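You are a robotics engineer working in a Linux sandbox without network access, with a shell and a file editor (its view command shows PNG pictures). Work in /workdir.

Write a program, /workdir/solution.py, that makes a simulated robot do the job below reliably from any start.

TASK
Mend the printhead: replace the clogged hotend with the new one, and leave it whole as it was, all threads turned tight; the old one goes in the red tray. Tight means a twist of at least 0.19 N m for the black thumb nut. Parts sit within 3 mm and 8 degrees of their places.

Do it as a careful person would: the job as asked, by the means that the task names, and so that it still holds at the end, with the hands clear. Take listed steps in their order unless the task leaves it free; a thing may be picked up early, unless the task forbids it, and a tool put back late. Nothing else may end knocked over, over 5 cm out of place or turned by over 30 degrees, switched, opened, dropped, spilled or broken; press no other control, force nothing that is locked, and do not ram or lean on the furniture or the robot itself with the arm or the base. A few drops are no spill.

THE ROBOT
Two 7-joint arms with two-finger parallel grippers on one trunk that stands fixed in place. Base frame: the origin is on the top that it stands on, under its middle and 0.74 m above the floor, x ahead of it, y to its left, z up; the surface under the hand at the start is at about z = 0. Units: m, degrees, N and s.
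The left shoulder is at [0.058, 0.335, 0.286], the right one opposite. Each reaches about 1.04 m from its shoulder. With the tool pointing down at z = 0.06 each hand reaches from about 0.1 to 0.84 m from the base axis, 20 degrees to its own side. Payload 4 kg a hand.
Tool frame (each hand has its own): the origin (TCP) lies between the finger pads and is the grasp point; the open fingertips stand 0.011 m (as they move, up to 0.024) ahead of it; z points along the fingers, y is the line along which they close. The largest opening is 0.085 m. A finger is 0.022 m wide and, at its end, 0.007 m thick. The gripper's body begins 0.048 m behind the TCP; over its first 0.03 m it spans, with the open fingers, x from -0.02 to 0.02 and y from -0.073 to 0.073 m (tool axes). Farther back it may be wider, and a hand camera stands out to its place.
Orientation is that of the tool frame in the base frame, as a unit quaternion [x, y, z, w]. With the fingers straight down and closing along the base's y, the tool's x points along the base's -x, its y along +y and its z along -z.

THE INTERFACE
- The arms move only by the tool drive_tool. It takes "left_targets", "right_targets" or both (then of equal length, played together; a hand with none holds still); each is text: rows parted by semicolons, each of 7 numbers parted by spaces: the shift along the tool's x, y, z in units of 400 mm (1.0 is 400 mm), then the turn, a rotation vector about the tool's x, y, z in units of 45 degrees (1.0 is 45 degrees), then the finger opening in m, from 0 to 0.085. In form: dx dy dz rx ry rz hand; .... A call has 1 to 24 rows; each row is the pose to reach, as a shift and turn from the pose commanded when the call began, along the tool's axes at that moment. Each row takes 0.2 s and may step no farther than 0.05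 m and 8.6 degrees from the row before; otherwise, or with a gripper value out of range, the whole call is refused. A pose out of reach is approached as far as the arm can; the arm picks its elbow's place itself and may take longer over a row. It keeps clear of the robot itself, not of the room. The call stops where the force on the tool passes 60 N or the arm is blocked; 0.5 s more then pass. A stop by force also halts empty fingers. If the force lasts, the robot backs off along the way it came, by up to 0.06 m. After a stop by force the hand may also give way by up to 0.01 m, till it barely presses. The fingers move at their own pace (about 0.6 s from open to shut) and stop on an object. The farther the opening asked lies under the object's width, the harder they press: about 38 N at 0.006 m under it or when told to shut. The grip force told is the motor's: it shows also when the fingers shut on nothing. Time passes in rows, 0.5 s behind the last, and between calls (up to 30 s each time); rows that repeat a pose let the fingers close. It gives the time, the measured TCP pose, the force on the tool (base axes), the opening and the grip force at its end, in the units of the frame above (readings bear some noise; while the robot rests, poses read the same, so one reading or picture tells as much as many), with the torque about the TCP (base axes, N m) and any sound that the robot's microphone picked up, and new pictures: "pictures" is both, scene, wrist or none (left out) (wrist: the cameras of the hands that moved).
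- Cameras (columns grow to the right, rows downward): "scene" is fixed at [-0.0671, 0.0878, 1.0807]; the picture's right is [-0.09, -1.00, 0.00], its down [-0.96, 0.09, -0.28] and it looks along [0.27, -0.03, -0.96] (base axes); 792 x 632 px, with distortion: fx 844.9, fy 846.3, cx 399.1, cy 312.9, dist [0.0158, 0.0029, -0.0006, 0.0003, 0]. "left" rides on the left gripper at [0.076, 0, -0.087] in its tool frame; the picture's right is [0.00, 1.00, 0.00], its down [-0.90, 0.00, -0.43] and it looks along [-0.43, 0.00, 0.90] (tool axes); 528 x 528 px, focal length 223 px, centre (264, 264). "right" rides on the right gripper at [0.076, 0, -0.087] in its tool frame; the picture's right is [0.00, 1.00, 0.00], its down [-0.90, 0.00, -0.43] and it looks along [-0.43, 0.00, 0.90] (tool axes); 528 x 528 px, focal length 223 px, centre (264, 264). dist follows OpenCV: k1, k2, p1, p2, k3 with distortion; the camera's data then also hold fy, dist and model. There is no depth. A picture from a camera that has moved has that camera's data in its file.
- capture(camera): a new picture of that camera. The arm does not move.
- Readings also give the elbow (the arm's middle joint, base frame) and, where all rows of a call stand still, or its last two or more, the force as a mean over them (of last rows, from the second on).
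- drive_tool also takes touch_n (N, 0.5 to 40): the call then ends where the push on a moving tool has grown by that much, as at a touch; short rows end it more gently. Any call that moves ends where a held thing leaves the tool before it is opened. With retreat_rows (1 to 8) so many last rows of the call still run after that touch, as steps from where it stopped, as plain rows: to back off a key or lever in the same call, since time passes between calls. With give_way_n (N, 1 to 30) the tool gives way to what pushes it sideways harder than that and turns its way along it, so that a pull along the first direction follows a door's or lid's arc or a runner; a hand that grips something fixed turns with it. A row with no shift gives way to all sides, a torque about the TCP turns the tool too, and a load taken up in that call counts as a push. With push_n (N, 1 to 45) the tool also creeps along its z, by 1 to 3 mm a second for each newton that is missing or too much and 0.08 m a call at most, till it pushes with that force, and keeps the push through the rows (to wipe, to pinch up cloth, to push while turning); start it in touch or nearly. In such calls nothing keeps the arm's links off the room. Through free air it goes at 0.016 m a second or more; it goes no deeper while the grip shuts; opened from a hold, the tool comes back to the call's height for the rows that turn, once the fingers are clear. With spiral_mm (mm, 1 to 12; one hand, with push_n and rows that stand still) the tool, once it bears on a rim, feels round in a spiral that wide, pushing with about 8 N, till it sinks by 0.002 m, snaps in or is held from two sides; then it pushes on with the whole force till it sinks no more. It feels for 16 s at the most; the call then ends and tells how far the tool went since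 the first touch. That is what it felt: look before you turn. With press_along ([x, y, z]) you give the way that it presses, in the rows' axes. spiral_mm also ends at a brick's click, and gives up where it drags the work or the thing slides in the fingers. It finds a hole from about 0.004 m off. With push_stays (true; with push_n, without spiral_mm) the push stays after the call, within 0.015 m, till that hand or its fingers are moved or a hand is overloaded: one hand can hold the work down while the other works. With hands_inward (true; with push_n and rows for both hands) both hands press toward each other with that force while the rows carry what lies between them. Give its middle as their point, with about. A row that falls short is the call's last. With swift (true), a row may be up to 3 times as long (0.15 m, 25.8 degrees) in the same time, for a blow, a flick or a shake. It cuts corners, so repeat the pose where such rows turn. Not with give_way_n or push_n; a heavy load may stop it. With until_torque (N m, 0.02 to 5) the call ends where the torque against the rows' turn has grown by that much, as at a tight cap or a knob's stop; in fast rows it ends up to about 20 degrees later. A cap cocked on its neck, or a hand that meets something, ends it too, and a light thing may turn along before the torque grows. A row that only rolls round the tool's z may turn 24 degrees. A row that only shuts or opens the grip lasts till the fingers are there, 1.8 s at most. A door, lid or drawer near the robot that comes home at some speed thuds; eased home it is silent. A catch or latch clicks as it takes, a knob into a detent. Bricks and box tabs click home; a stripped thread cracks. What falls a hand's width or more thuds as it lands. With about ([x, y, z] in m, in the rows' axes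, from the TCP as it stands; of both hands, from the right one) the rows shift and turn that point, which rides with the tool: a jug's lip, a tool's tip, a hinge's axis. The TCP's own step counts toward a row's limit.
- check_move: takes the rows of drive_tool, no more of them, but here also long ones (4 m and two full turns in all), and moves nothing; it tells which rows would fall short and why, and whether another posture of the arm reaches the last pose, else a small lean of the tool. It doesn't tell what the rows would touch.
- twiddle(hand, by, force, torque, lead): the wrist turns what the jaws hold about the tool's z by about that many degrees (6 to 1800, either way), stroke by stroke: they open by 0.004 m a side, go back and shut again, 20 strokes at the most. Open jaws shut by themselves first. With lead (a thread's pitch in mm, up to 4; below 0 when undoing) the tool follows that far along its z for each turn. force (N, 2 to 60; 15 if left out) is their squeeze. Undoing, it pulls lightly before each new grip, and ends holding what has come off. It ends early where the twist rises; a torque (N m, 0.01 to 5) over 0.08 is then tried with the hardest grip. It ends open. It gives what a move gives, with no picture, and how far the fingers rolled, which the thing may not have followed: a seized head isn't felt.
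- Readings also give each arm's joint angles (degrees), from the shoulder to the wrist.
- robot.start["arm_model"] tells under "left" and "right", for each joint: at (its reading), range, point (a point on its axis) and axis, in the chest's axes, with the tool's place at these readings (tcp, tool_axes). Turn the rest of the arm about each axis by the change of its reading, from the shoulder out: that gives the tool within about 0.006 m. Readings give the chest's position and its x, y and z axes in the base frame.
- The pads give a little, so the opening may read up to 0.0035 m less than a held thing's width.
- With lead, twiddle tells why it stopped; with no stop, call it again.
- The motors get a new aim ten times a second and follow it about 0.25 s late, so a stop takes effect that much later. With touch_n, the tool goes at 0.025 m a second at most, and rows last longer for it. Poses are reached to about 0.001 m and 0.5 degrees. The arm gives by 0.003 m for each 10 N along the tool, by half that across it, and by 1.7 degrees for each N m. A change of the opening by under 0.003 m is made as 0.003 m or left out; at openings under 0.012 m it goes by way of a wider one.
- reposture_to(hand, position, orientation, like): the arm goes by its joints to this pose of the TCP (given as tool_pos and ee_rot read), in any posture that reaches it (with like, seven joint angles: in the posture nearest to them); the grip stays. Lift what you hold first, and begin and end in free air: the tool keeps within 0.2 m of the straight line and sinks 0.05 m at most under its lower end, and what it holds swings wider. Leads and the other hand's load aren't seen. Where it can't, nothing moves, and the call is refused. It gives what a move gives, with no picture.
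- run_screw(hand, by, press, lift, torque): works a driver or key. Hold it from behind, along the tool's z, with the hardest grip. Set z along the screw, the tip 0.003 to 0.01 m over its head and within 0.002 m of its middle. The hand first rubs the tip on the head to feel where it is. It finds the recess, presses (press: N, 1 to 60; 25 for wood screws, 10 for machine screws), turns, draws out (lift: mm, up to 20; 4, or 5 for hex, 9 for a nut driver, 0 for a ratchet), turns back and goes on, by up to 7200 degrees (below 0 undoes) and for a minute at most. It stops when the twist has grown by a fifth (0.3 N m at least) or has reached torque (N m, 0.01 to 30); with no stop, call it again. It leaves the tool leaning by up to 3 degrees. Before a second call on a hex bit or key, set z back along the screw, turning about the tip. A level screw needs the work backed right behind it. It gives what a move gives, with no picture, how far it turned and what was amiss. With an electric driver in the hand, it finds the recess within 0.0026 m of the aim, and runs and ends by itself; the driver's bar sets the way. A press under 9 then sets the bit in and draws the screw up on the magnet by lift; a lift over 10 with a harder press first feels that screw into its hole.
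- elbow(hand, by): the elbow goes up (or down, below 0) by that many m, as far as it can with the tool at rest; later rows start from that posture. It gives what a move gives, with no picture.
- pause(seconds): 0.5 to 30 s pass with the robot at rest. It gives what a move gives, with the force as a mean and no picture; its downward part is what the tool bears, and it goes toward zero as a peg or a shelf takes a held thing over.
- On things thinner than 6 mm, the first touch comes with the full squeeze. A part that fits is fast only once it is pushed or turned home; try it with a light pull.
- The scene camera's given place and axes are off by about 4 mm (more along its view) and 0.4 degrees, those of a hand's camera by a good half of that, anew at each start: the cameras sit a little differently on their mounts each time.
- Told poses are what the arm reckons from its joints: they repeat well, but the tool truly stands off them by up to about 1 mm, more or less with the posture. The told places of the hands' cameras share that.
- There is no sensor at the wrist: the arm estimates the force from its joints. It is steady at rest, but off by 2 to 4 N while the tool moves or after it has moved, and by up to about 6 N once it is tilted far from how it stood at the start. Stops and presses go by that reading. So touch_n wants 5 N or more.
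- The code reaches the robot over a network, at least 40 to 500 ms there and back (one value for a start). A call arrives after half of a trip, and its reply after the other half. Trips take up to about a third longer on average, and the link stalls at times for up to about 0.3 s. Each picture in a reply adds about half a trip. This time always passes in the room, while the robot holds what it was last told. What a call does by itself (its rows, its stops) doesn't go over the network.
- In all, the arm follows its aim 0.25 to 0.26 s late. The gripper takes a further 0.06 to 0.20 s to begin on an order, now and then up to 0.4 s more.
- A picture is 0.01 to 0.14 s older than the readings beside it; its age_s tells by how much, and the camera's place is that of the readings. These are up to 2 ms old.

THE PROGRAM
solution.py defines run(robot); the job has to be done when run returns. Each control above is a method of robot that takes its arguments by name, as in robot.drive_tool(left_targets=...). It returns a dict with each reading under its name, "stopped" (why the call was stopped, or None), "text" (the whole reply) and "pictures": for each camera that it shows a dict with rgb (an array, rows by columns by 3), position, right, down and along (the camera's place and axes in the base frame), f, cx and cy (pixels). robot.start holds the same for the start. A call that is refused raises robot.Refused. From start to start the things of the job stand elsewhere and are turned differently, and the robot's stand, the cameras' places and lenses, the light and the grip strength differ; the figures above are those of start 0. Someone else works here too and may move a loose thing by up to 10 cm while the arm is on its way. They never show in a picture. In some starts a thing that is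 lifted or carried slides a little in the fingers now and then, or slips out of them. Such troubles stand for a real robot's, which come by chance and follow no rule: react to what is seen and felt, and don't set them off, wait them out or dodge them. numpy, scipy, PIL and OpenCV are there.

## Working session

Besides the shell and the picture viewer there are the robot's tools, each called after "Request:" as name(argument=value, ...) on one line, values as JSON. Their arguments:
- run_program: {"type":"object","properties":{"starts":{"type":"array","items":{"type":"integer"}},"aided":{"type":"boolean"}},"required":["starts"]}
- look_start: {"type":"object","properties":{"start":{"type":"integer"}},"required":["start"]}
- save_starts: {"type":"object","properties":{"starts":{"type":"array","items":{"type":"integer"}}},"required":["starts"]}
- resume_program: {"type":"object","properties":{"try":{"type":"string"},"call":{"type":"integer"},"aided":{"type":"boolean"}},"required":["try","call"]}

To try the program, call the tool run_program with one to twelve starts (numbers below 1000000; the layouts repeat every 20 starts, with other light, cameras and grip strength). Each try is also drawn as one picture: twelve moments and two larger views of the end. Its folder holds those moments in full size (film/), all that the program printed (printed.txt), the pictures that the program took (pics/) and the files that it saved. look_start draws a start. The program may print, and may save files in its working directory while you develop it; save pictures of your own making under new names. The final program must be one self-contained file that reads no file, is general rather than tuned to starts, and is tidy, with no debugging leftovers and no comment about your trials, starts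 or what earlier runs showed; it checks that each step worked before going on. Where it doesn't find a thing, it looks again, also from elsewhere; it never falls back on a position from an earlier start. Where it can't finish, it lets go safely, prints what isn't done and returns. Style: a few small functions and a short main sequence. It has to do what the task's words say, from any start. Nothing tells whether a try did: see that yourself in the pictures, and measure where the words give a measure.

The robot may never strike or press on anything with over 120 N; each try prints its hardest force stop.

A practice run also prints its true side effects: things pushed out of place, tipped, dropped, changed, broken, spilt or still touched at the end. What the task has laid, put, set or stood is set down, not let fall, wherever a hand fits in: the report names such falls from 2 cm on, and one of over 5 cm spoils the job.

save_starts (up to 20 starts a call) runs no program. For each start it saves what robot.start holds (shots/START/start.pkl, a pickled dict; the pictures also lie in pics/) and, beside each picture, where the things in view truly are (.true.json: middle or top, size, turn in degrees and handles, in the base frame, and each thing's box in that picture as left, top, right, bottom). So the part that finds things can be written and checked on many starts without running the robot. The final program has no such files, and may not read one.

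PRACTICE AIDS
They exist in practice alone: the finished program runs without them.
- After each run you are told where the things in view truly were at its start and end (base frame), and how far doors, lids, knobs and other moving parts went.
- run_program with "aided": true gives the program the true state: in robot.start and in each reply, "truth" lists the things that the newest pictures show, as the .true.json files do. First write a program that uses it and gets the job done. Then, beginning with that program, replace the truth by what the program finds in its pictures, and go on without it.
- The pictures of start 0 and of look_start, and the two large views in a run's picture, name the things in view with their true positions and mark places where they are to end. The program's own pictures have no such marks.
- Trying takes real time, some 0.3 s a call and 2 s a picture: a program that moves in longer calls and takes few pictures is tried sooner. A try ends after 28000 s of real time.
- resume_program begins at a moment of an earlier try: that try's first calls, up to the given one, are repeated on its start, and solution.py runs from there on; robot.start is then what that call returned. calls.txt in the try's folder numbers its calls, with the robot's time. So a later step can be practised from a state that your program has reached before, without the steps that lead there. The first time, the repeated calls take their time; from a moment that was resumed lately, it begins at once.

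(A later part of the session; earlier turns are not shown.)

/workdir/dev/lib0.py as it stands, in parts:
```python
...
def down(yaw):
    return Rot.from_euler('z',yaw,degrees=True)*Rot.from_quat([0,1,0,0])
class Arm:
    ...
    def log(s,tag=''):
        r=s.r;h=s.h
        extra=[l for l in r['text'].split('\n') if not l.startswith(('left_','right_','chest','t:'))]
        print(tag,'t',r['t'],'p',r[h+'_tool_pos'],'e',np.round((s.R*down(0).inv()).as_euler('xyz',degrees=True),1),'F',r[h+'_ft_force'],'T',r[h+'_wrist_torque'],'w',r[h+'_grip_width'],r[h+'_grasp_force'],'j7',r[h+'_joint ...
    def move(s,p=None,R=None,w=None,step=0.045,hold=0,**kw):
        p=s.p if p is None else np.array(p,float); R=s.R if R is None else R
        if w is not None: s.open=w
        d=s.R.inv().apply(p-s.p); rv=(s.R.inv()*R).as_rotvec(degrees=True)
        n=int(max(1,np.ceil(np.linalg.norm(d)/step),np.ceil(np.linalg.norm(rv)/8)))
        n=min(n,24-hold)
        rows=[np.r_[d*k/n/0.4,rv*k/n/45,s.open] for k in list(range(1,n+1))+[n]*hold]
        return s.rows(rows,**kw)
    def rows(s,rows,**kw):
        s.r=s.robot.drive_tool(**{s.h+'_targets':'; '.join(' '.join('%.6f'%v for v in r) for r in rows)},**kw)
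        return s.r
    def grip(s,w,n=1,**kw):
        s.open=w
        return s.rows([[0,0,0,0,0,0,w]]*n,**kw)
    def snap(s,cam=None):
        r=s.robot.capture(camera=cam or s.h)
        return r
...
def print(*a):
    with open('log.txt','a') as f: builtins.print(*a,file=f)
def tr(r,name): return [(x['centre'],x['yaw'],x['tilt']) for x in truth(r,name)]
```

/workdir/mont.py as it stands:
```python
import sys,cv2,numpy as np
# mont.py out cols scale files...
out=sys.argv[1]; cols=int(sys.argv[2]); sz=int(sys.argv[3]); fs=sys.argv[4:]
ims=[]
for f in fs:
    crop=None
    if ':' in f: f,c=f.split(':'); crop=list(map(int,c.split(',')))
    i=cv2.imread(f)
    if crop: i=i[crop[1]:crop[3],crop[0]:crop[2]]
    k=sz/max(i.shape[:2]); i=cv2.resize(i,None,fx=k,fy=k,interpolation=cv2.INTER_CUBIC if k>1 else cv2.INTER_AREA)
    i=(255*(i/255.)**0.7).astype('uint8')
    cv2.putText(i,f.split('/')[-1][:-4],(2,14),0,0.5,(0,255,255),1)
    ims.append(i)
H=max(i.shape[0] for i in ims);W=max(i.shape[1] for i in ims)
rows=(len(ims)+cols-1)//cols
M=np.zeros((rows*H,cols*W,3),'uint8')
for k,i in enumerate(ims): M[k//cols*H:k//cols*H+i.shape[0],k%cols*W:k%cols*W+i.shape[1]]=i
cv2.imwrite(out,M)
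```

```bash
cd /workdir; d=$(ls -d runs/* | tail -1); sed 's/"right joints allow[^"]*"//' $d/log.txt; ls $d/pics/*.png
```

```text
tw t 254.1 p [0.2293, 0.1481, 0.0974] e [ 0.4  0.7 91.9] F [-2.0, -2.0, -0.1] T [0.2, -0.21, -0.25] w 0.0248 38.2 j7 161.9 ['fingers rolled: -270.0', 'strokes: 3', 'stopped: it has come off its thread and is still held']
[([0.23, 0.252, 0.069], -90.0, 0), ([0.23, 0.148, 0.081], -176.0, 1)]
lift t 255.9 p [0.2293, 0.1482, 0.127] e [ 0.4  0.7 91.9] F [-1.6, 0.3, 0.6] T [-0.18, -0.31, -0.22] w 0.0248 22.8 j7 163.5 []
[([0.23, 0.252, 0.069], -90.0, 0), ([0.23, 0.148, 0.111], -176.0, 1)]
over t 259.4 p [0.1601, 0.0399, 0.1268] e [-0.  -0.3  0.3] F [-0.5, 0.0, -0.7] T [-0.18, 0.01, -0.18] w 0.0248 23.5 j7 75.8 []
[([0.23, 0.252, 0.069], -90.0, 0), ([0.161, 0.04, 0.11], 93.0, 0)]
touch t 263.7 p [0.1595, 0.0391, 0.0241] e [ 0.  -0.3 -0.1] F [0.6, 1.9, 0.6] T [-0.4, 0.28, 0.09] w 0.024 21.7 j7 64.0 [, "stopped in row 11 (right hand): the force on the tool changed by as much as was asked; the commanded pose now lies on the row's line, as far along as the tool got"]
open t 265.0 p [0.1598, 0.0399, 0.0241] e [ 0.  -0.3 -0.1] F [0.7, 2.3, 0.1] T [-0.37, 0.19, 0.25] w 0.0452 0.1 j7 64.1 []
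[([0.23, 0.252, 0.069], -90.0, 0), ([0.16, 0.04, 0.007], 105.0, 0)]
hover t 269.4 p [0.2302, 0.2518, 0.117] e [-0.5  0.3  0.3] F [0.2, -1.8, 1.6] T [0.1, 0.18, -0.06] w 0.0452 0.0 j7 86.9 []
at t 270.9 p [0.2297, 0.2518, 0.0836] e [ 0.1  0.1 -0.2] F [-0.6, -1.8, 1.7] T [0.13, -0.05, -0.15] w 0.0452 0.1 j7 85.1 []
tw t 342.3 p [0.2296, 0.2519, 0.086] e [ 0.3  0.  79.6] F [-1.3, 0.2, 1.7] T [-0.04, -0.21, -0.06] w 0.0376 0.1 j7 159.3 ['fingers rolled: -800.0', 'strokes: 5']
[([0.23, 0.252, 0.071], -11.0, 0), ([0.16, 0.04, 0.007], 105.0, 0)]
tw t 412.9 p [0.2296, 0.2521, 0.0881] e [-0.5  0.6 78.9] F [-2.7, 1.2, -0.3] T [-0.5, -0.31, -0.22] w 0.0376 0.1 j7 159.1 ['fingers rolled: -720.0', 'strokes: 5']
[([0.23, 0.252, 0.073], -12.0, 0), ([0.16, 0.04, 0.007], 105.0, 0)]
tw t 481.5 p [0.23, 0.2523, 0.0943] e [-0.2 -0.  78.6] F [-2.0, -0.2, 2.2] T [-0.01, -0.08, -0.17] w 0.0248 38.1 j7 159.0 ['fingers rolled: -720.0', 'strokes: 5', 'stopped: it has come off its thread and is still held']
[([0.23, 0.252, 0.08], -13.0, 1), ([0.16, 0.04, 0.007], 105.0, 0)]
lift t 483.2 p [0.2295, 0.2525, 0.125] e [-0.2 -0.  78.6] F [0.1, -0.4, 0.3] T [-0.03, 0.12, -0.23] w 0.0248 23.3 j7 160.1 []
[([0.23, 0.252, 0.11], -13.0, 1), ([0.16, 0.04, 0.007], 105.0, 0)]
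over t 486.2 p [0.1706, -0.0307, 0.1244] e [ 0.1 -0.1 -0. ] F [-1.1, 0.7, 1.8] T [-0.21, -0.09, -0.12] w 0.0248 23.1 j7 85.6 []
[([0.171, -0.031, 0.11], -92.0, 1), ([0.16, 0.04, 0.007], 105.0, 0)]
touch t 490.5 p [0.1701, -0.0291, 0.0241] e [0.  0.  0.2] F [-0.2, -0.7, 2.1] T [0.06, 0.18, -0.09] w 0.0248 23.0 j7 70.0 [, "stopped in row 11 (right hand): the force on the tool changed by as much as was asked; the commanded pose now lies on the row's line, as far along as the tool got"]
open t 491.6 p [0.1706, -0.0292, 0.024] e [0.  0.  0.3] F [0.2, -0.6, 1.4] T [0.01, 0.22, -0.1] w 0.0448 0.1 j7 70.1 []
[([0.168, -0.031, 0.007], -92.0, 0), ([0.16, 0.04, 0.007], 105.0, 0)]
hover t 497.4 p [0.2305, 0.2003, 0.1299] e [ 0.3  0.2 90. ] F [-0.8, -0.2, 1.7] T [-0.02, -0.03, -0.22] w 0.0656 0.1 j7 166.4 []
at t 500.9 p [0.2299, 0.2002, 0.0661] e [-0.2  0.2 89.9] F [-1.6, 0.4, 2.7] T [-0.14, -0.1, -0.07] w 0.0656 0.1 j7 163.2 []
grip t 506.9 p [0.2266, 0.2003, 0.0687] e [ 0.7  0.1 90. ] F [-5.1, -2.3, 7.0] T [-0.04, 0.29, -0.25] w 0.0452 37.9 j7 163.7 []
lift t 509.2 p [0.2325, 0.1997, 0.1377] e [-0.2  0.1 90.1] F [-0.8, 1.0, -0.2] T [-0.21, -0.06, -0.05] w 0.04 29.8 j7 166.7 []
[([0.233, 0.199, 0.114], -90.0, 2)]
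runs/003_start0/pics/029_right.png
runs/003_start0/pics/032_right.png
runs/003_start0/pics/034_right.png
runs/003_start0/pics/036_right.png
runs/003_start0/pics/041_right.png
runs/003_start0/pics/048_right.png
runs/003_start0/pics/051_right.png
runs/003_start0/pics/054_right.png
runs/003_start0/pics/056_right.png
runs/003_start0/pics/058_right.png
runs/003_start0/pics/063_right.png
runs/003_start0/pics/066_right.png
runs/003_start0/pics/068_right.png
runs/003_start0/pics/072_right.png
runs/003_start0/pics/073_scene.png
```

```bash
cd /workdir; p=runs/003_start0/pics; python3 mont.py v/a.png 3 600 $p/032_right.png:114,100,414,400 $p/036_right.png:114,100,414,400 $p/063_right.png:114,100,414,400 $p/066_right.png:114,100,414,400 $p/068_right.png:114,100,414,400 $p/072_right.png:114,100,414,400; ls -la --time-style=full-iso $p/*.png | awk '{print $7,$9}'; ls -la --time-style=full-iso runs/003_start0 solution.py
```

```text
00:00:00.000000000 runs/003_start0/pics/029_right.png
00:00:00.000000000 runs/003_start0/pics/032_right.png
00:00:00.000000000 runs/003_start0/pics/034_right.png
00:00:00.000000000 runs/003_start0/pics/036_right.png
00:00:00.000000000 runs/003_start0/pics/041_right.png
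00:00:00.000000000 runs/003_start0/pics/048_right.png
00:00:00.000000000 runs/003_start0/pics/051_right.png
00:00:00.000000000 runs/003_start0/pics/054_right.png
00:00:00.000000000 runs/003_start0/pics/056_right.png
00:00:00.000000000 runs/003_start0/pics/058_right.png
00:00:00.000000000 runs/003_start0/pics/063_right.png
00:00:00.000000000 runs/003_start0/pics/066_right.png
00:00:00.000000000 runs/003_start0/pics/068_right.png
00:00:00.000000000 runs/003_start0/pics/072_right.png
00:00:00.000000000 runs/003_start0/pics/073_scene.png
-rw-r--r-- 1 agent agent 3243 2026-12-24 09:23:58.932626414 +0000 solution.py

runs/003_start0:
total 1024
drwxr-xr-x 4 agent agent    4096 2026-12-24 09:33:30.429483576 +0000 .
drwxr-xr-x 4 agent agent    4096 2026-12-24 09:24:18.233460285 +0000 ..
-rw-r--r-- 1 agent agent    1207 1970-01-01 00:00:00.000000000 +0000 calls.txt
drwxr-xr-x 2 agent agent    4096 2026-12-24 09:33:30.417483575 +0000 film
-rw-r--r-- 1 agent agent 1015278 1970-01-01 00:00:00.000000000 +0000 film.png
-rw-r--r-- 1 agent agent    4490 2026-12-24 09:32:59.261482261 +0000 log.txt
drwxr-xr-x 2 agent agent    4096 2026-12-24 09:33:01.086692062 +0000 pics
-rw-r--r-- 1 agent agent       0 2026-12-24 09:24:18.765460307 +0000 printed.txt
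-rw-r--r-- 1 agent agent    3243 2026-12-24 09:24:18.237607002 +0000 solution.py
```

View /workdir/v/a.png

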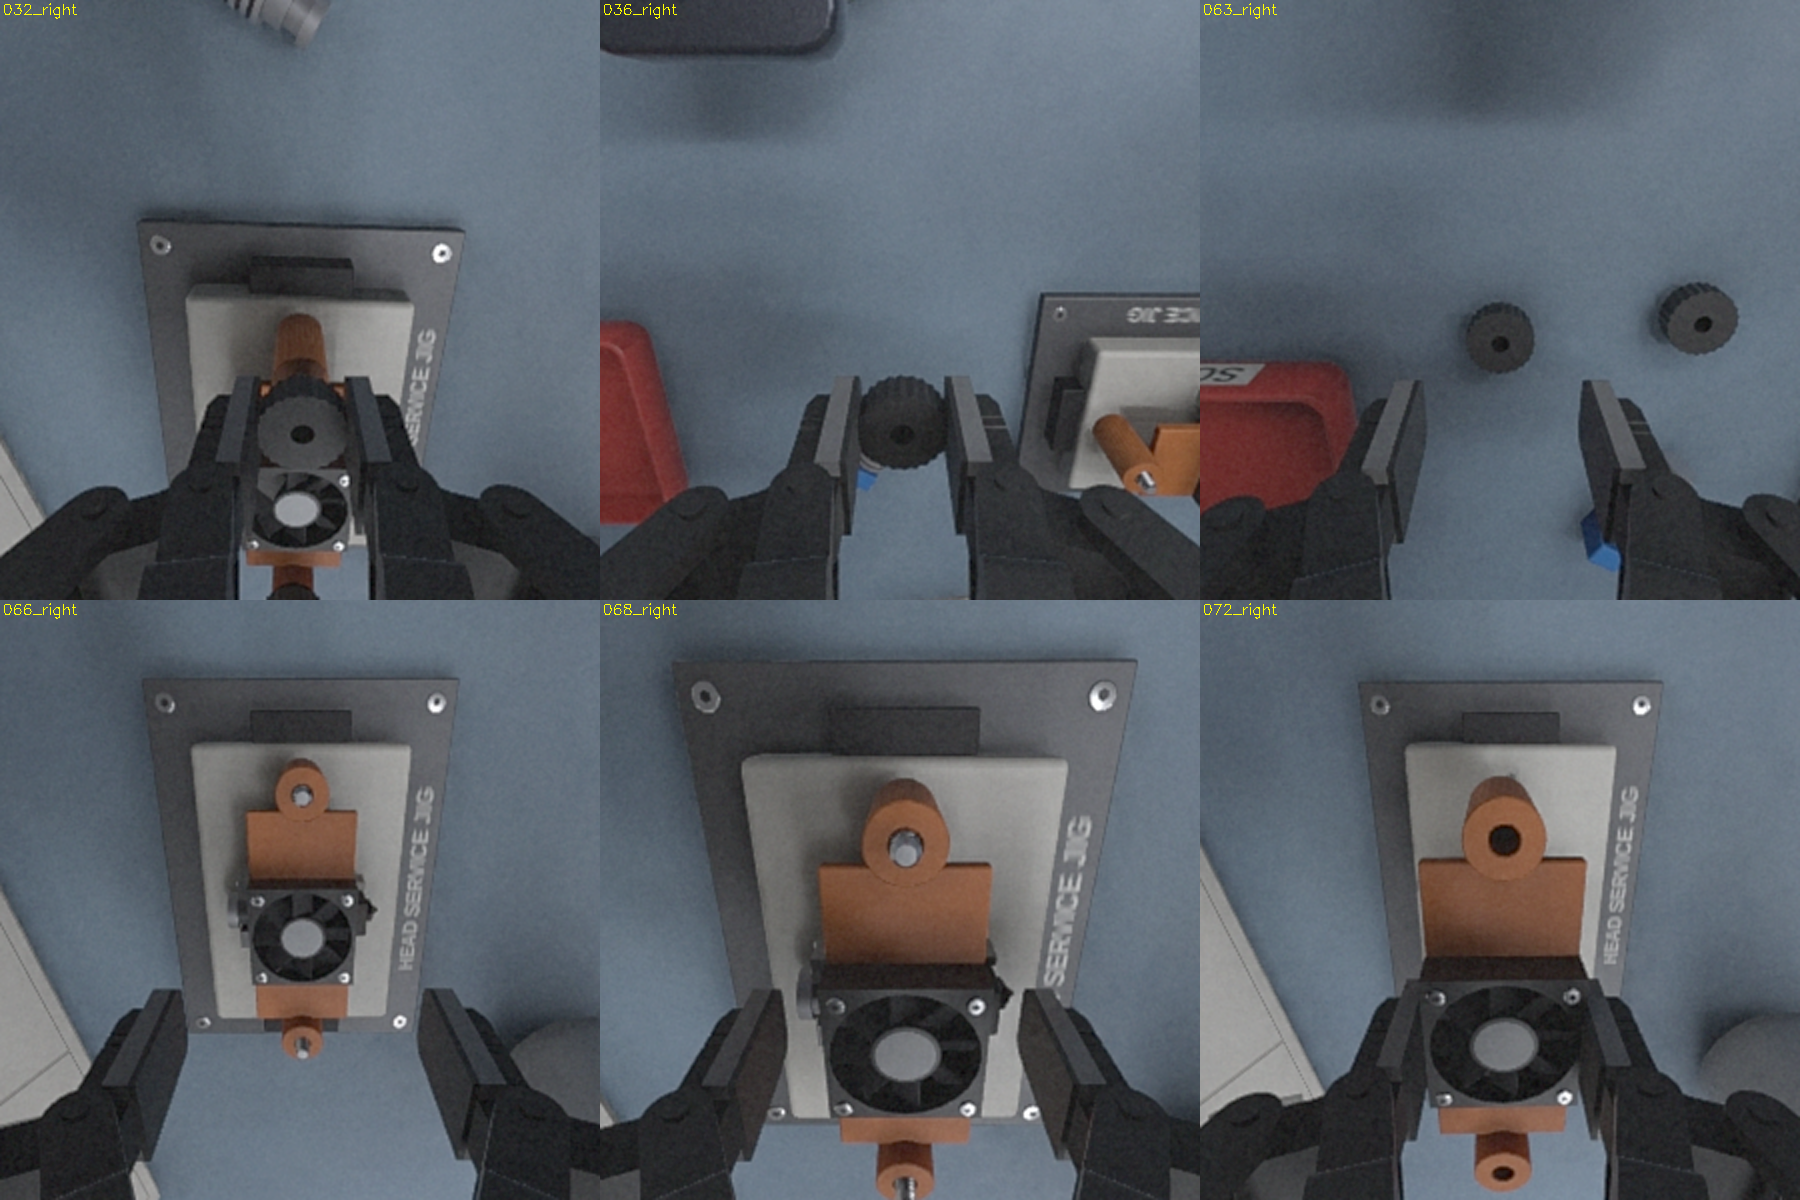

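```bash
cd /workdir; tail -3 runs/003_start0/calls.txt; cat > dev/e3.py <<'E'
def run(robot):
    a=Arm(robot,'right'); a.open=0.033
    def show(n):
        r=a.snap(); print('   ',n,tr(r,n)); return r
    P=[0.365,-0.08]
    a.move(P+[0.14],down(90)); a.move(P+[0.06]); a.move(P+[0.035],step=0.002,touch_n=6); a.log('touch')
    a.grip(0.06); a.move(P+[0.11]); show('fan cover')
    a.move(P+[0.11],down(0)); show('fan cover')
    a.move([0.23,0.2,0.13],down(0),w=0.04); show('clogged hotend')
    a.move([0.23,0.2,0.09],down(0),w=0.04); show('clogged hotend')
    a.move([0.23,0.2,0.054],down(0),step=0.004,touch_n=8); a.log('at'); show('clogged hotend')
    a.grip(0.015); a.log('grip'); show('clogged hotend')
    a.move([0.23,0.2,0.06],step=0.002); a.log('lift6')
    a.move([0.23,0.2,0.12],step=0.02); a.log('lift'); show('clogged hotend')
    T=[0.255,-0.14]
    a.move(T+[0.12]);show('clogged hotend'); a.move(T+[0.045]); a.move(T+[0.025],step=0.002,touch_n=6); a.log('touch')
    a.grip(0.04); a.move(T+[0.11]); show('clogged hotend')
    a.move([0.23,0.2,0.11],down(0),w=0.085); a.snap()
    a.move([0.28,0.2,0.09],down(0)); a.snap()
    a.move([0.23,0.2,0.10],down(90)); a.snap()
    a.move([0.23,0.2,0.10],down(-90)); a.snap()
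    a.move([0.23,0.2,0.10],down(-179)); a.snap()
    H=[0.254,0.028]
    a.move(H+[0.09],down(-212)); a.log('over new'); show('new hotend')
    a.move(H+[0.09],down(-122)); show('new hotend')
    a.move(H+[0.09],down(-32)); show('new hotend'); a.snap('scene')
    a.move(H+[0.09],down(-122))
    a.move(H+[0.06],down(-212),w=0.045); show('new hotend')
    a.move(H+[0.028],down(-212),step=0.004,touch_n=8); a.log('at'); show('new hotend')
    a.grip(0.015); a.log('grip'); show('new hotend')
    a.move(H+[0.12]); a.move([0.229,0.2,0.12],down(-100)); a.move([0.229,0.2,0.12],down(0)); a.log('over'); show('new hotend')
    a.move([0.229,0.2,0.08],down(0),step=0.01); a.log('over'); show('new hotend')
    a.move([0.229,0.2,0.05],down(0),step=0.0015,touch_n=6); a.log('in'); show('new hotend')
E
cat dev/lib0.py dev/e3.py > solution.py
```

```text
59 509.2 s drive_tool
60 509.4 s capture
61 509.7 s capture
```

Request:
resume_program(try="003_start0", call=59, aided=true)

```text
start 0: the program ran to its end; ended at 591 s after 58 calls; force stops 0; side effects: head hotend is still touched; picture: runs/004_start0/film.png
truly, at the start (base frame, m): new hotend middle [0.254, 0.028, 0.011], turned 58.0 degrees; fan cover middle [0.23, 0.2, 0.046], turned -90.0 degrees; black thumb nut middle [0.23, 0.252, 0.069], turned -90.0 degrees; black thumb nut middle [0.23, 0.148, 0.069], turned -90.0 degrees; clogged hotend middle [0.229, 0.2, 0.037], turned -90.0 degrees; head scrap top [0.24, -0.15, 0.004], turned -90.0 degrees; leaflet middle [0.468, 0.251, 0.133], turned -79.0 degrees; magnifying glass middle [0.58, 0.72, 0.009], turned -75.0 degrees; red tray middle [0.24, -0.15, 0.014], turned -90.0 degrees
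truly, at the end (base frame, m): new hotend middle [0.23, 0.2, 0.046], turned -90.0 degrees; fan cover middle [0.366, -0.081, 0.02], turned -90.0 degrees; black thumb nut middle [0.171, -0.03, 0.007], turned -90.0 degrees; black thumb nut middle [0.161, 0.04, 0.007], turned 93.0 degrees; clogged hotend middle [0.253, -0.141, 0.015], turned -90.0 degrees; head scrap top [0.24, -0.15, 0.004], turned -90.0 degrees; leaflet middle [0.468, 0.251, 0.133], turned -79.0 degrees; red tray middle [0.24, -0.15, 0.014], turned -90.0 degrees; magnifying glass middle [0.58, 0.72, 0.009], turned -75.0 degrees
```

```bash
cd /workdir; d=$(ls -d runs/* | tail -1); sed 's/"right joints allow[^"]*"//' $d/log.txt | cut -c1-220; ls $d/pics/*.png | xargs -n1 basename | tr '\n' ' '
```

```text
touch t 516.3 p [0.3648, -0.0803, 0.0433] e [ 0.2  0.  89.8] F [0.3, 1.5, 2.4] T [-0.31, 0.3, 0.03] w 0.0404 38.2 j7 166.9 [, "stopped in row 12 (right hand): the force on the tool changed by as much as was asked; the co
    fan cover [([0.366, -0.081, 0.02], -90.0, 0)]
    fan cover [([0.366, -0.081, 0.02], -90.0, 0)]
    clogged hotend [([0.229, 0.2, 0.037], -90.0, 0)]
    clogged hotend [([0.229, 0.2, 0.037], -90.0, 0)]
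at t 528.7 p [0.2304, 0.1998, 0.0531] e [ 0.1 -0.   0.1] F [-1.2, -0.3, 3.8] T [0.02, -0.11, -0.17] w 0.04 0.0 j7 74.2 []
    clogged hotend [([0.229, 0.2, 0.037], -90.0, 0)]
grip t 530.7 p [0.2305, 0.1998, 0.053] e [ 0.1 -0.   0.1] F [-1.2, -0.7, 3.8] T [0.07, -0.15, -0.17] w 0.022 36.7 j7 74.1 []
    clogged hotend [([0.229, 0.2, 0.037], -90.0, 0)]
lift6 t 532.5 p [0.2303, 0.1996, 0.0607] e [ 0.1 -0.   0.1] F [-1.1, -0.5, 2.7] T [-0.15, 0.1, -0.13] w 0.022 36.2 j7 74.4 []
lift t 533.9 p [0.2293, 0.2002, 0.1204] e [ 0.1 -0.   0.1] F [-1.6, 0.8, 2.0] T [-0.22, -0.23, -0.03] w 0.0216 36.5 j7 76.8 []
    clogged hotend [([0.228, 0.2, 0.104], -90.0, 0)]
    clogged hotend [([0.252, -0.14, 0.102], -90.0, 0)]
touch t 542.0 p [0.2548, -0.1407, 0.0313] e [ 0.3 -0.2 -0. ] F [-0.4, -0.7, 3.7] T [0.23, 0.06, 0.02] w 0.0216 36.4 j7 64.1 [, "stopped in row 9 (right hand): the force on the tool changed by as much as was asked; the co
    clogged hotend [([0.253, -0.141, 0.015], -90.0, 0)]
over new t 558.1 p [0.2316, 0.195, 0.0989] e [-2.000e-01  1.000e-01  1.156e+02] F [-1.9, 1.0, 0.4] T [-0.36, -0.19, -0.16] w 0.0853 0.0 j7 174.9 ['right hand out of reach, approached as far as the arm can: row 1 (row 1: 
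    new hotend [([0.254, 0.028, 0.011], 58.0, 0)]
    new hotend [([0.254, 0.028, 0.011], 58.0, 0)]
    new hotend [([0.254, 0.028, 0.011], 58.0, 0)]
    new hotend [([0.254, 0.028, 0.011], 58.0, 0)]
at t 573.8 p [0.2543, 0.0275, 0.028] e [ 1.00e-01 -1.00e-01  1.48e+02] F [-2.0, 0.2, 3.9] T [-0.16, -0.23, 0.03] w 0.0452 0.1 j7 -152.8 []
    new hotend [([0.254, 0.028, 0.011], 58.0, 0)]
grip t 575.9 p [0.2544, 0.0277, 0.0284] e [ 1.00e-01 -1.00e-01  1.48e+02] F [-1.9, 0.3, 4.1] T [-0.16, -0.21, 0.02] w 0.022 36.5 j7 -152.8 []
    new hotend [([0.254, 0.028, 0.011], 58.0, 0)]
over t 584.5 p [0.2291, 0.1991, 0.1208] e [-0.2  0.   0.1] F [-1.3, 1.1, 1.8] T [-0.29, -0.14, 0.0] w 0.022 36.2 j7 62.0 []
    new hotend [([0.23, 0.199, 0.103], -90.0, 0)]
over t 586.5 p [0.2288, 0.2004, 0.0793] e [-0.2  0.   0. ] F [-0.2, 0.7, 3.4] T [-0.15, -0.01, -0.35] w 0.022 37.1 j7 60.9 []
    new hotend [([0.23, 0.2, 0.062], -90.0, 0)]
in t 590.6 p [0.2288, 0.2, 0.0633] e [-0.2 -0.  -0.1] F [-2.2, -0.1, 4.0] T [-0.32, -0.33, -0.34] w 0.022 36.7 j7 60.5 [, "stopped in row 15 (right hand): the force on the tool changed by as much as was asked; the comman
    new hotend [([0.23, 0.2, 0.046], -90.0, 0)]
079_right.png 081_right.png 083_right.png 085_right.png 087_right.png 089_right.png 092_right.png 095_right.png 100_right.png 102_right.png 104_right.png 106_right.png 108_right.png 110_right.png 112_right.png 114_right.png 116_right.png 117_scene.png 120_right.png 122_right.png 124_right.png 128_right.png 130_right.png 132_right.png 
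```

```bash
cd /workdir; p=runs/004_start0/pics; c=:154,130,374,350; python3 mont.py v/a.png 4 490 $p/085_right.png$c $p/089_right.png$c $p/102_right.png$c $p/104_right.png:154,70,374,290 $p/106_right.png$c $p/108_right.png$c $p/116_right.png$c $p/120_right.png$c $p/124_right.png$c $p/128_right.png$c $p/130_right.png$c $p/132_right.png$c
```

```text
(no output)
```

View /workdir/v/a.png

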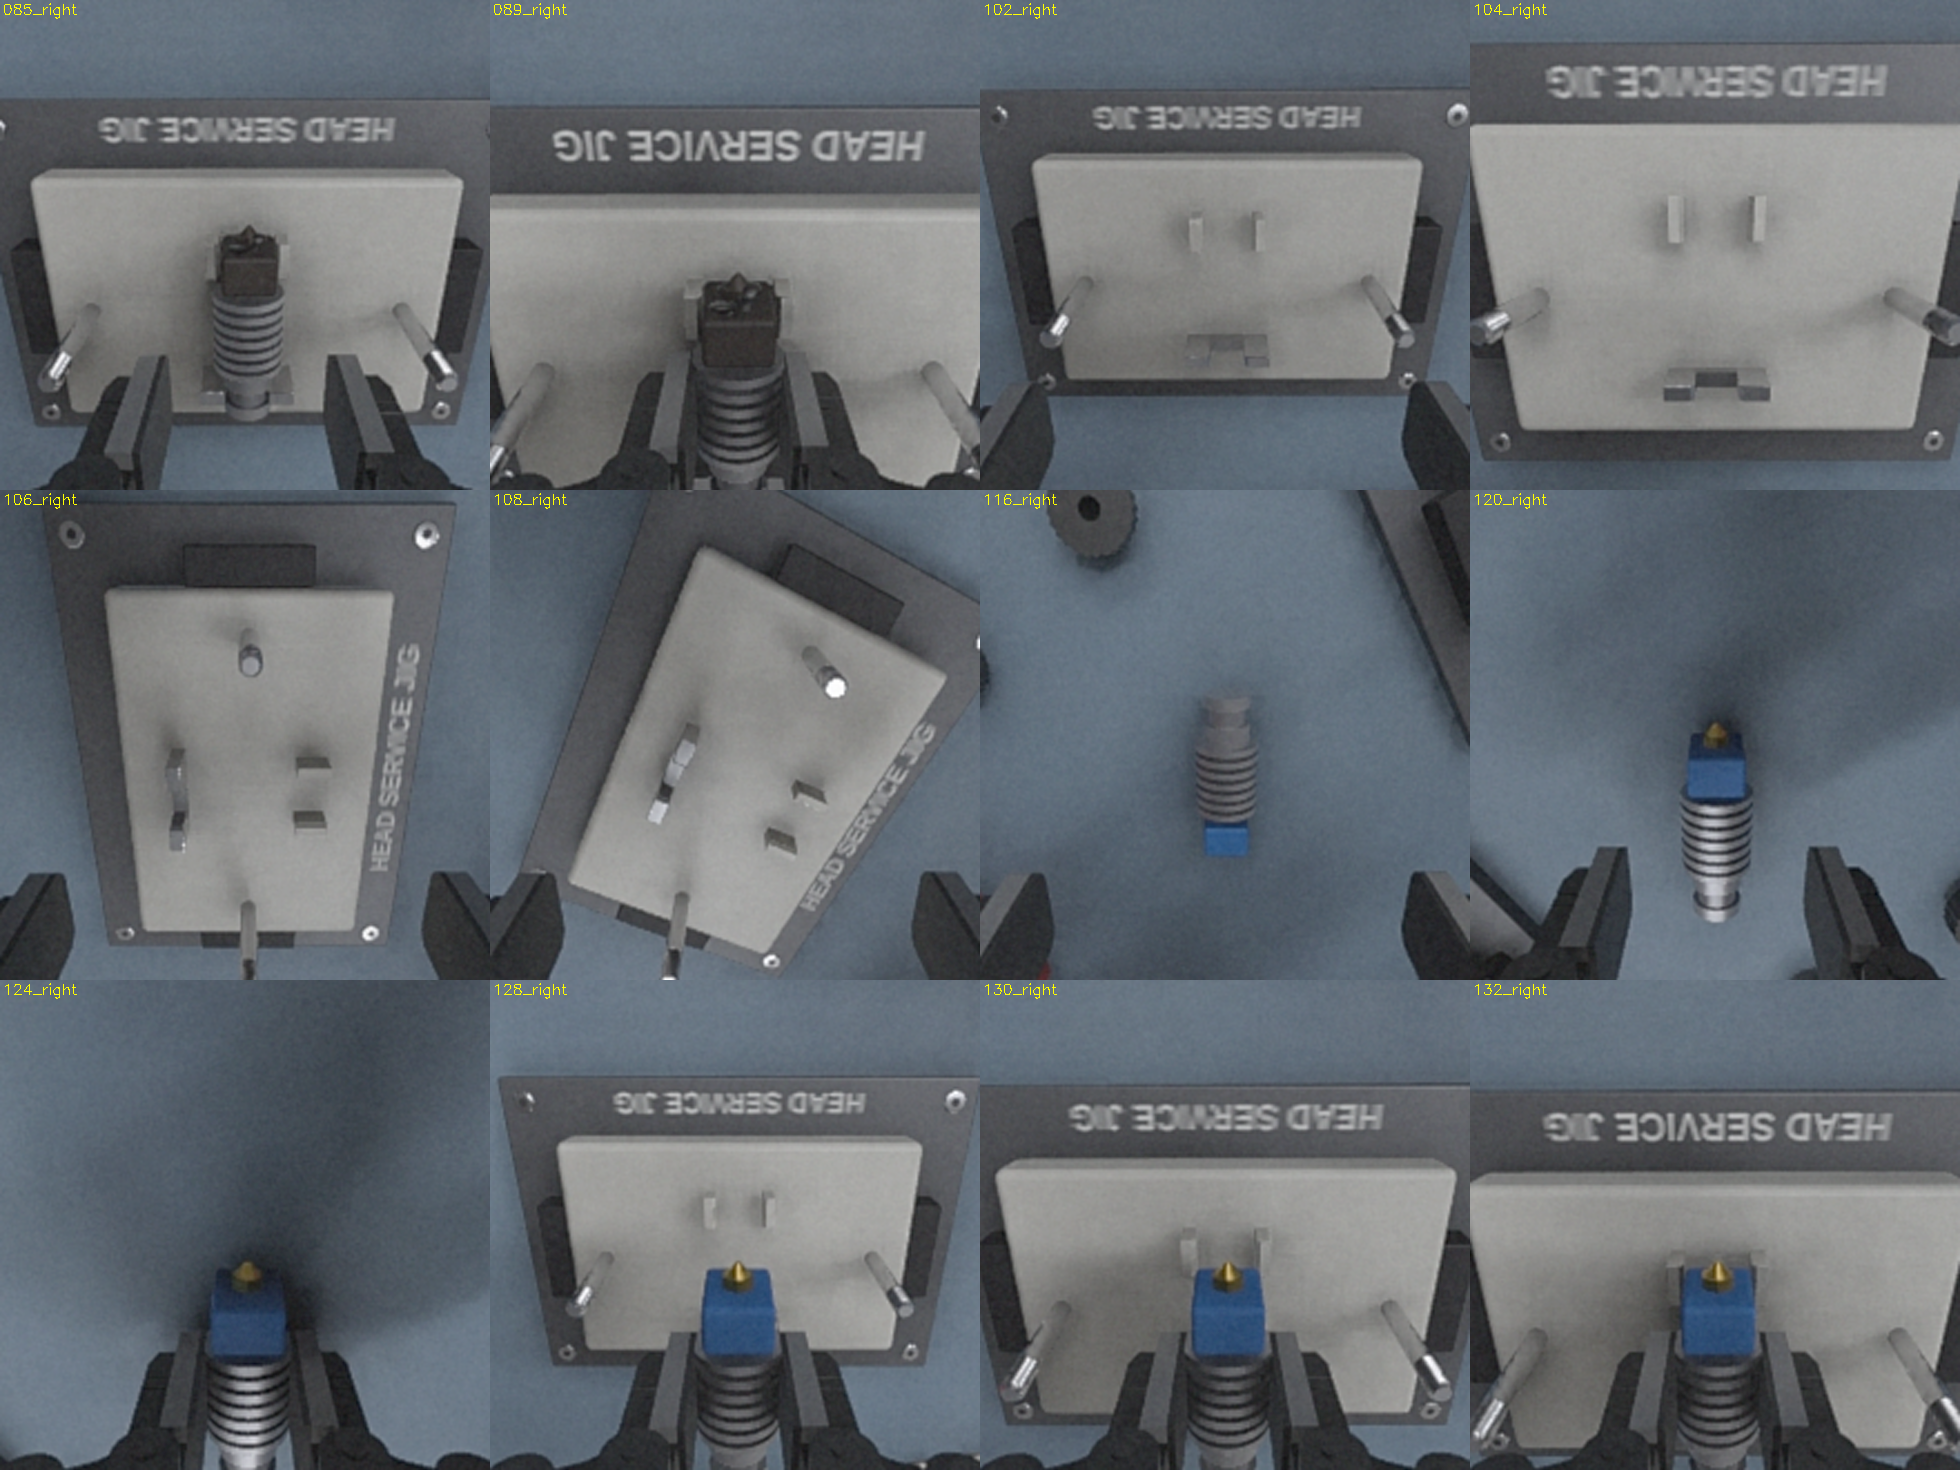

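```bash
cd /workdir; tail -2 runs/004_start0/calls.txt; sed -i "s/extra=\[l for l in r\['text'\].split('\\\\n') if not l.startswith(('left_','right_','chest','t:'))\]/extra=[l[:110] for l in r['text'].split('\\\\n') if not l.startswith(('left_','right_','chest','t:')) and 'joints allow' not in l]/" dev/lib0.py; grep -n "extra=" dev/lib0.py; cat > dev/e4.py <<'E'
def run(robot):
    a=Arm(robot,'right'); a.open=0.015
    def show(n):
        r=a.snap(); print('   ',n,tr(r,n)); return r
    def fine(p,R):
        a.move(p,R,step=0.01); a.move(p,R)
    for dx,dy in [(-3,0),(-2.5,0),(-2,0),(-1.5,0),(-1,0),(-0.5,0),(0,0),(-1.2,-2),(-1.2,-1),(-1.2,1),(-1.2,2)]:
        p=np.array([0.229+dx/1e3,0.2+dy/1e3,0.068]); fine(p,down(0)); q=a.p
        a.move(p-[0,0,0.018],step=0.0015,touch_n=5); print(dx,dy,q,a.p,a.r['right_ft_force'])
    p=np.array([0.2305,0.2,0.066]); fine(p,down(0)); show('new hotend')
    a.grip(0.015,n=3,push_n=8,spiral_mm=4); a.log('spiral'); print(a.r['text'][-500:]); show('new hotend')
    a.grip(0.036); show('new hotend'); a.move([0.23,0.2,0.09]); show('new hotend'); a.move([0.23,0.2,0.13]); show('new hotend')
    P=[0.366,-0.081]
    a.move(P+[0.12],down(90),w=0.06); a.move(P+[0.06]); fine(P+[0.047],down(90)); a.grip(0.033); a.log('grip'); show('fan cover')
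    a.move(P+[0.14]); a.move([0.23,0.2,0.14],down(90)); fine([0.23,0.2,0.126],down(90)); show('fan cover')
    for dx,dy in [(-2,0),(-1,0),(0,0),(1,0),(2,0),(0,-2),(0,-1),(0,1),(0,2)]:
        p=np.array([0.23+dx/1e3,0.2+dy/1e3,0.124]); fine(p,down(90)); q=a.p
        a.move(p-[0,0,0.018],step=0.0015,touch_n=5); print(dx,dy,q,a.p,a.r['right_ft_force'])
    p=np.array([0.23,0.2,0.124]); fine(p,down(90)); show('fan cover')
    a.move(p-[0,0,0.056],step=0.003,touch_n=8); a.log('down'); show('fan cover')
E
cat dev/lib0.py dev/e4.py > solution.py
```

```text
116 590.6 s drive_tool
117 590.8 s capture
14:        extra=[l[:110] for l in r['text'].split('\n') if not l.startswith(('left_','right_','chest','t:')) and 'joints allow' not in l]
```

Request:
resume_program(try="004_start0", call=117, aided=true)

```text
start 0: the program ran to its end; ended at 721 s after 87 calls; force stops 0; side effects: head cover is still touched; picture: runs/005_start0/film.png
truly, at the start (base frame, m): new hotend middle [0.254, 0.028, 0.011], turned 58.0 degrees; fan cover middle [0.23, 0.2, 0.046], turned -90.0 degrees; black thumb nut middle [0.23, 0.252, 0.069], turned -90.0 degrees; black thumb nut middle [0.23, 0.148, 0.069], turned -90.0 degrees; clogged hotend middle [0.229, 0.2, 0.037], turned -90.0 degrees; head scrap top [0.24, -0.15, 0.004], turned -90.0 degrees; leaflet middle [0.468, 0.251, 0.133], turned -79.0 degrees; magnifying glass middle [0.58, 0.72, 0.009], turned -75.0 degrees; red tray middle [0.24, -0.15, 0.014], turned -90.0 degrees
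truly, at the end (base frame, m): new hotend middle [0.229, 0.2, 0.037], turned -90.0 degrees; fan cover middle [0.23, 0.201, 0.076], turned -90.0 degrees; black thumb nut middle [0.171, -0.03, 0.007], turned -90.0 degrees; black thumb nut middle [0.161, 0.04, 0.007], turned 93.0 degrees; clogged hotend middle [0.253, -0.141, 0.015], turned -90.0 degrees; head scrap top [0.24, -0.15, 0.004], turned -90.0 degrees; leaflet middle [0.468, 0.251, 0.133], turned -79.0 degrees; red tray middle [0.24, -0.15, 0.014], turned -90.0 degrees; magnifying glass middle [0.58, 0.72, 0.009], turned -75.0 degrees
```

```bash
cd /workdir; d=$(ls -d runs/* | tail -1); cat $d/log.txt | cut -c1-260; ls $d/pics/*.png | xargs -n1 basename | tr '\n' ' '
```

```text
-3 0 [0.2261 0.2003 0.0682] [0.2258 0.1999 0.0633] [-1.0, -0.3, 2.3]
-2.5 0 [0.2261 0.1997 0.0688] [0.2259 0.2001 0.0632] [-0.4, 0.5, 3.3]
-2 0 [0.2272 0.1997 0.0685] [0.2273 0.2002 0.0543] [-0.1, 0.3, 3.6]
-1.5 0 [0.2274 0.1998 0.0677] [0.2271 0.2    0.0543] [-1.8, 0.5, 3.2]
-1 0 [0.228  0.1999 0.0677] [0.2283 0.2    0.0545] [-0.8, -0.7, 3.7]
-0.5 0 [0.2284 0.1996 0.0686] [0.2286 0.2001 0.0632] [-1.3, 1.6, 3.0]
0 0 [0.2285 0.1998 0.0681] [0.2297 0.2001 0.0635] [0.1, -0.8, 2.2]
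-1.2 -2 [0.2284 0.1984 0.068 ] [0.2274 0.1996 0.0589] [0.6, 3.4, 2.7]
-1.2 -1 [0.2272 0.1998 0.068 ] [0.2281 0.1997 0.0543] [-0.6, 1.2, 3.5]
-1.2 1 [0.2277 0.2007 0.0683] [0.2279 0.2003 0.0545] [0.7, -0.3, 2.6]
-1.2 2 [0.2275 0.2016 0.0675] [0.2275 0.2021 0.0652] [0.6, 0.3, 1.4]
    new hotend [([0.232, 0.2, 0.048], -90.0, 0)]
spiral t 653.8 p [0.2277, 0.1995, 0.0549] e [1.  0.6 0.7] F [0.1, 0.2, 2.4] T [-0.02, 0.17, -0.02] w 0.022 37.2 j7 62.3 ['the right tool went since the first touch: [-0.0031, -0.0006, -0.0082]', 'stopped in row 3 (right hand): it sank and bears again, or is he
 0.022
right_grasp_force: 37.2
right_joint angles: [39.3, 76.5, -81.7, 80.9, 75.2, 83.0, 62.3]
right_elbow: [0.3821, -0.0802, 0.3902]
right joints allow a turn about the tool's z of: [320.0, -110.0]
the right tool went since the first touch: [-0.0031, -0.0006, -0.0082]
chest position: [0.0001, 0.0002, 0.2859]
chest axes: [[1.0, 0.0, 0.0], [0.0, 1.0, 0.0], [0.0, 0.0, 1.0]]
stopped in row 3 (right hand): it sank and bears again, or is held from two sides; the commanded pose is now the measured one
    new hotend [([0.229, 0.2, 0.038], -89.0, 2)]
    new hotend [([0.229, 0.2, 0.037], -90.0, 0)]
    new hotend [([0.229, 0.2, 0.037], -90.0, 0)]
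    new hotend [([0.229, 0.2, 0.037], -90.0, 0)]
grip t 667.8 p [0.3656, -0.0809, 0.0477] e [-0.1 -0.1 89.7] F [-0.7, 0.6, 1.7] T [-0.29, -0.13, -0.09] w 0.04 37.1 j7 158.9 []
    fan cover [([0.366, -0.081, 0.02], -90.0, 0)]
    fan cover [([0.23, 0.2, 0.095], -90.0, 0)]
-2 0 [0.228  0.1995 0.1247] [0.2285 0.1996 0.1104] [0.3, 1.6, 1.0]
-1 0 [0.2289 0.1992 0.1237] [0.2291 0.2001 0.1059] [-2.6, -0.9, 0.3]
0 0 [0.23   0.2005 0.1238] [0.23   0.2004 0.108 ] [-0.2, 0.0, 2.0]
1 0 [0.231  0.2009 0.124 ] [0.2302 0.2002 0.119 ] [-1.4, -0.2, 1.7]
2 0 [0.2324 0.1998 0.1242] [0.2321 0.2011 0.12  ] [-3.0, 1.8, 3.0]
0 -2 [0.2303 0.1982 0.1236] [0.2297 0.199  0.108 ] [-1.5, 2.1, 3.7]
0 -1 [0.2306 0.1982 0.1234] [0.2294 0.1993 0.1065] [-0.5, 1.7, 1.9]
0 1 [0.2293 0.2014 0.1244] [0.2295 0.2007 0.1192] [-0.4, -0.7, 2.5]
0 2 [0.2303 0.2022 0.1234] [0.2302 0.2019 0.12  ] [0.3, 1.0, 2.9]
    fan cover [([0.23, 0.2, 0.093], -90.0, 0)]
down t 721.1 p [0.2297, 0.2002, 0.1074] e [ 0.  0. 90.] F [-1.0, 2.5, 0.0] T [-0.58, -0.07, -0.07] w 0.04 35.7 j7 152.3 ['stopped in row 8 (right hand): the force on the tool changed by as much as was asked; the commanded pose now l']
    fan cover [([0.23, 0.201, 0.076], -90.0, 0)]
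134_right.png 172_right.png 174_right.png 176_right.png 178_right.png 180_right.png 187_right.png 192_right.png 223_right.png 225_right.png 
```

```bash
cd /workdir; tail -1 runs/005_start0/calls.txt; cat > dev/e5.py <<'E'
def run(robot):
    a=Arm(robot,'right'); a.open=0.033
    def show(n):
        r=a.snap(); print('   ',n,tr(r,n)); return r
    def fine(p,R):
        a.move(p,R,step=0.01); a.move(p,R)
    def roll(deg,w,step=24,dz=0,**kw):
        n=int(np.ceil(abs(deg)/step)); a.open=w
        a.rows([[0,0,dz*k/n/0.4,0,0,deg*k/n/45,w] for k in range(0,n+1)],**kw)
    a.grip(0.033,n=3,push_n=8,spiral_mm=3); a.log('spiral'); show('fan cover')
    a.grip(0.033,n=10,push_n=8,give_way_n=3); a.log('push'); show('fan cover')
    a.grip(0.055); a.move([0.23,0.2,0.13]); show('fan cover')
    a.move(None,down(0))
    a.r=robot.elbow(hand='right',by=0.3); a.log('elbow'); print(a.r['right_elbow'],a.r['right_joint angles'])
    N='black thumb nut'
    P=[0.161,0.04]; S=[0.23,0.148]
    a.move(P+[0.13],down(0),w=0.045); a.move(P+[0.04]); fine(P+[0.026],down(0)); a.grip(0.018); a.log('grip'); show(N)
    a.move(P+[0.12]); a.move(S+[0.12],down(45)); fine(S+[0.104],down(45)); a.log('over'); show(N)
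    a.move(S+[0.088],step=0.001,touch_n=5); a.log('touch'); show(N)
    a.grip(0.018,n=3,push_n=5,spiral_mm=2); a.log('spiral'); show(N)
    try:
        roll(300,0.018,push_n=4); a.log('roll push'); show(N)
    except robot.Refused as e: print(e)
    for i in range(5):
        roll(-300,0.034); a.log('back')
        try:
            roll(300,0.0215,dz=0.0008); a.log('roll dz')
        except robot.Refused as e:
            print(e); a.move(a.p-[0,0,0.0008]); roll(300,0.0215); a.log('roll')
        show(N)
    print(a.r['right_elbow'],a.r['right_joint angles'])
    roll(-150,0.034)
    for tq in (0.2,0.3,0.4,0.6,0.9,1.5):
        a.r=robot.twiddle(hand='right',by=720,force=15,lead=1.0,torque=tq); a.log('tw%s'%tq); print([l for l in a.r['text'].split('\n') if 'stop' in l]); show(N)
E
cat dev/lib0.py dev/e5.py > solution.py
```

```text
204 721.3 s capture
```

Request:
resume_program(try="005_start0", call=204, aided=true)

```text
start 0: the program ran to its end; ended at 1113 s after 54 calls; force stops 0; side effects: none; picture: runs/006_start0/film.png
truly, at the start (base frame, m): new hotend middle [0.254, 0.028, 0.011], turned 58.0 degrees; fan cover middle [0.23, 0.2, 0.046], turned -90.0 degrees; black thumb nut middle [0.23, 0.252, 0.069], turned -90.0 degrees; black thumb nut middle [0.23, 0.148, 0.069], turned -90.0 degrees; clogged hotend middle [0.229, 0.2, 0.037], turned -90.0 degrees; head scrap top [0.24, -0.15, 0.004], turned -90.0 degrees; leaflet middle [0.468, 0.251, 0.133], turned -79.0 degrees; magnifying glass middle [0.58, 0.72, 0.009], turned -75.0 degrees; red tray middle [0.24, -0.15, 0.014], turned -90.0 degrees
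truly, at the end (base frame, m): new hotend middle [0.228, 0.2, 0.037], turned -90.0 degrees; fan cover middle [0.366, -0.08, 0.017], turned -90.0 degrees; black thumb nut middle [0.171, -0.03, 0.007], turned -90.0 degrees; black thumb nut middle [0.23, 0.148, 0.069], turned 130.0 degrees; clogged hotend middle [0.253, -0.141, 0.015], turned -90.0 degrees; head scrap top [0.24, -0.15, 0.004], turned -90.0 degrees; leaflet middle [0.468, 0.251, 0.133], turned -79.0 degrees; red tray middle [0.24, -0.15, 0.014], turned -90.0 degrees; magnifying glass middle [0.58, 0.72, 0.009], turned -75.0 degrees
```

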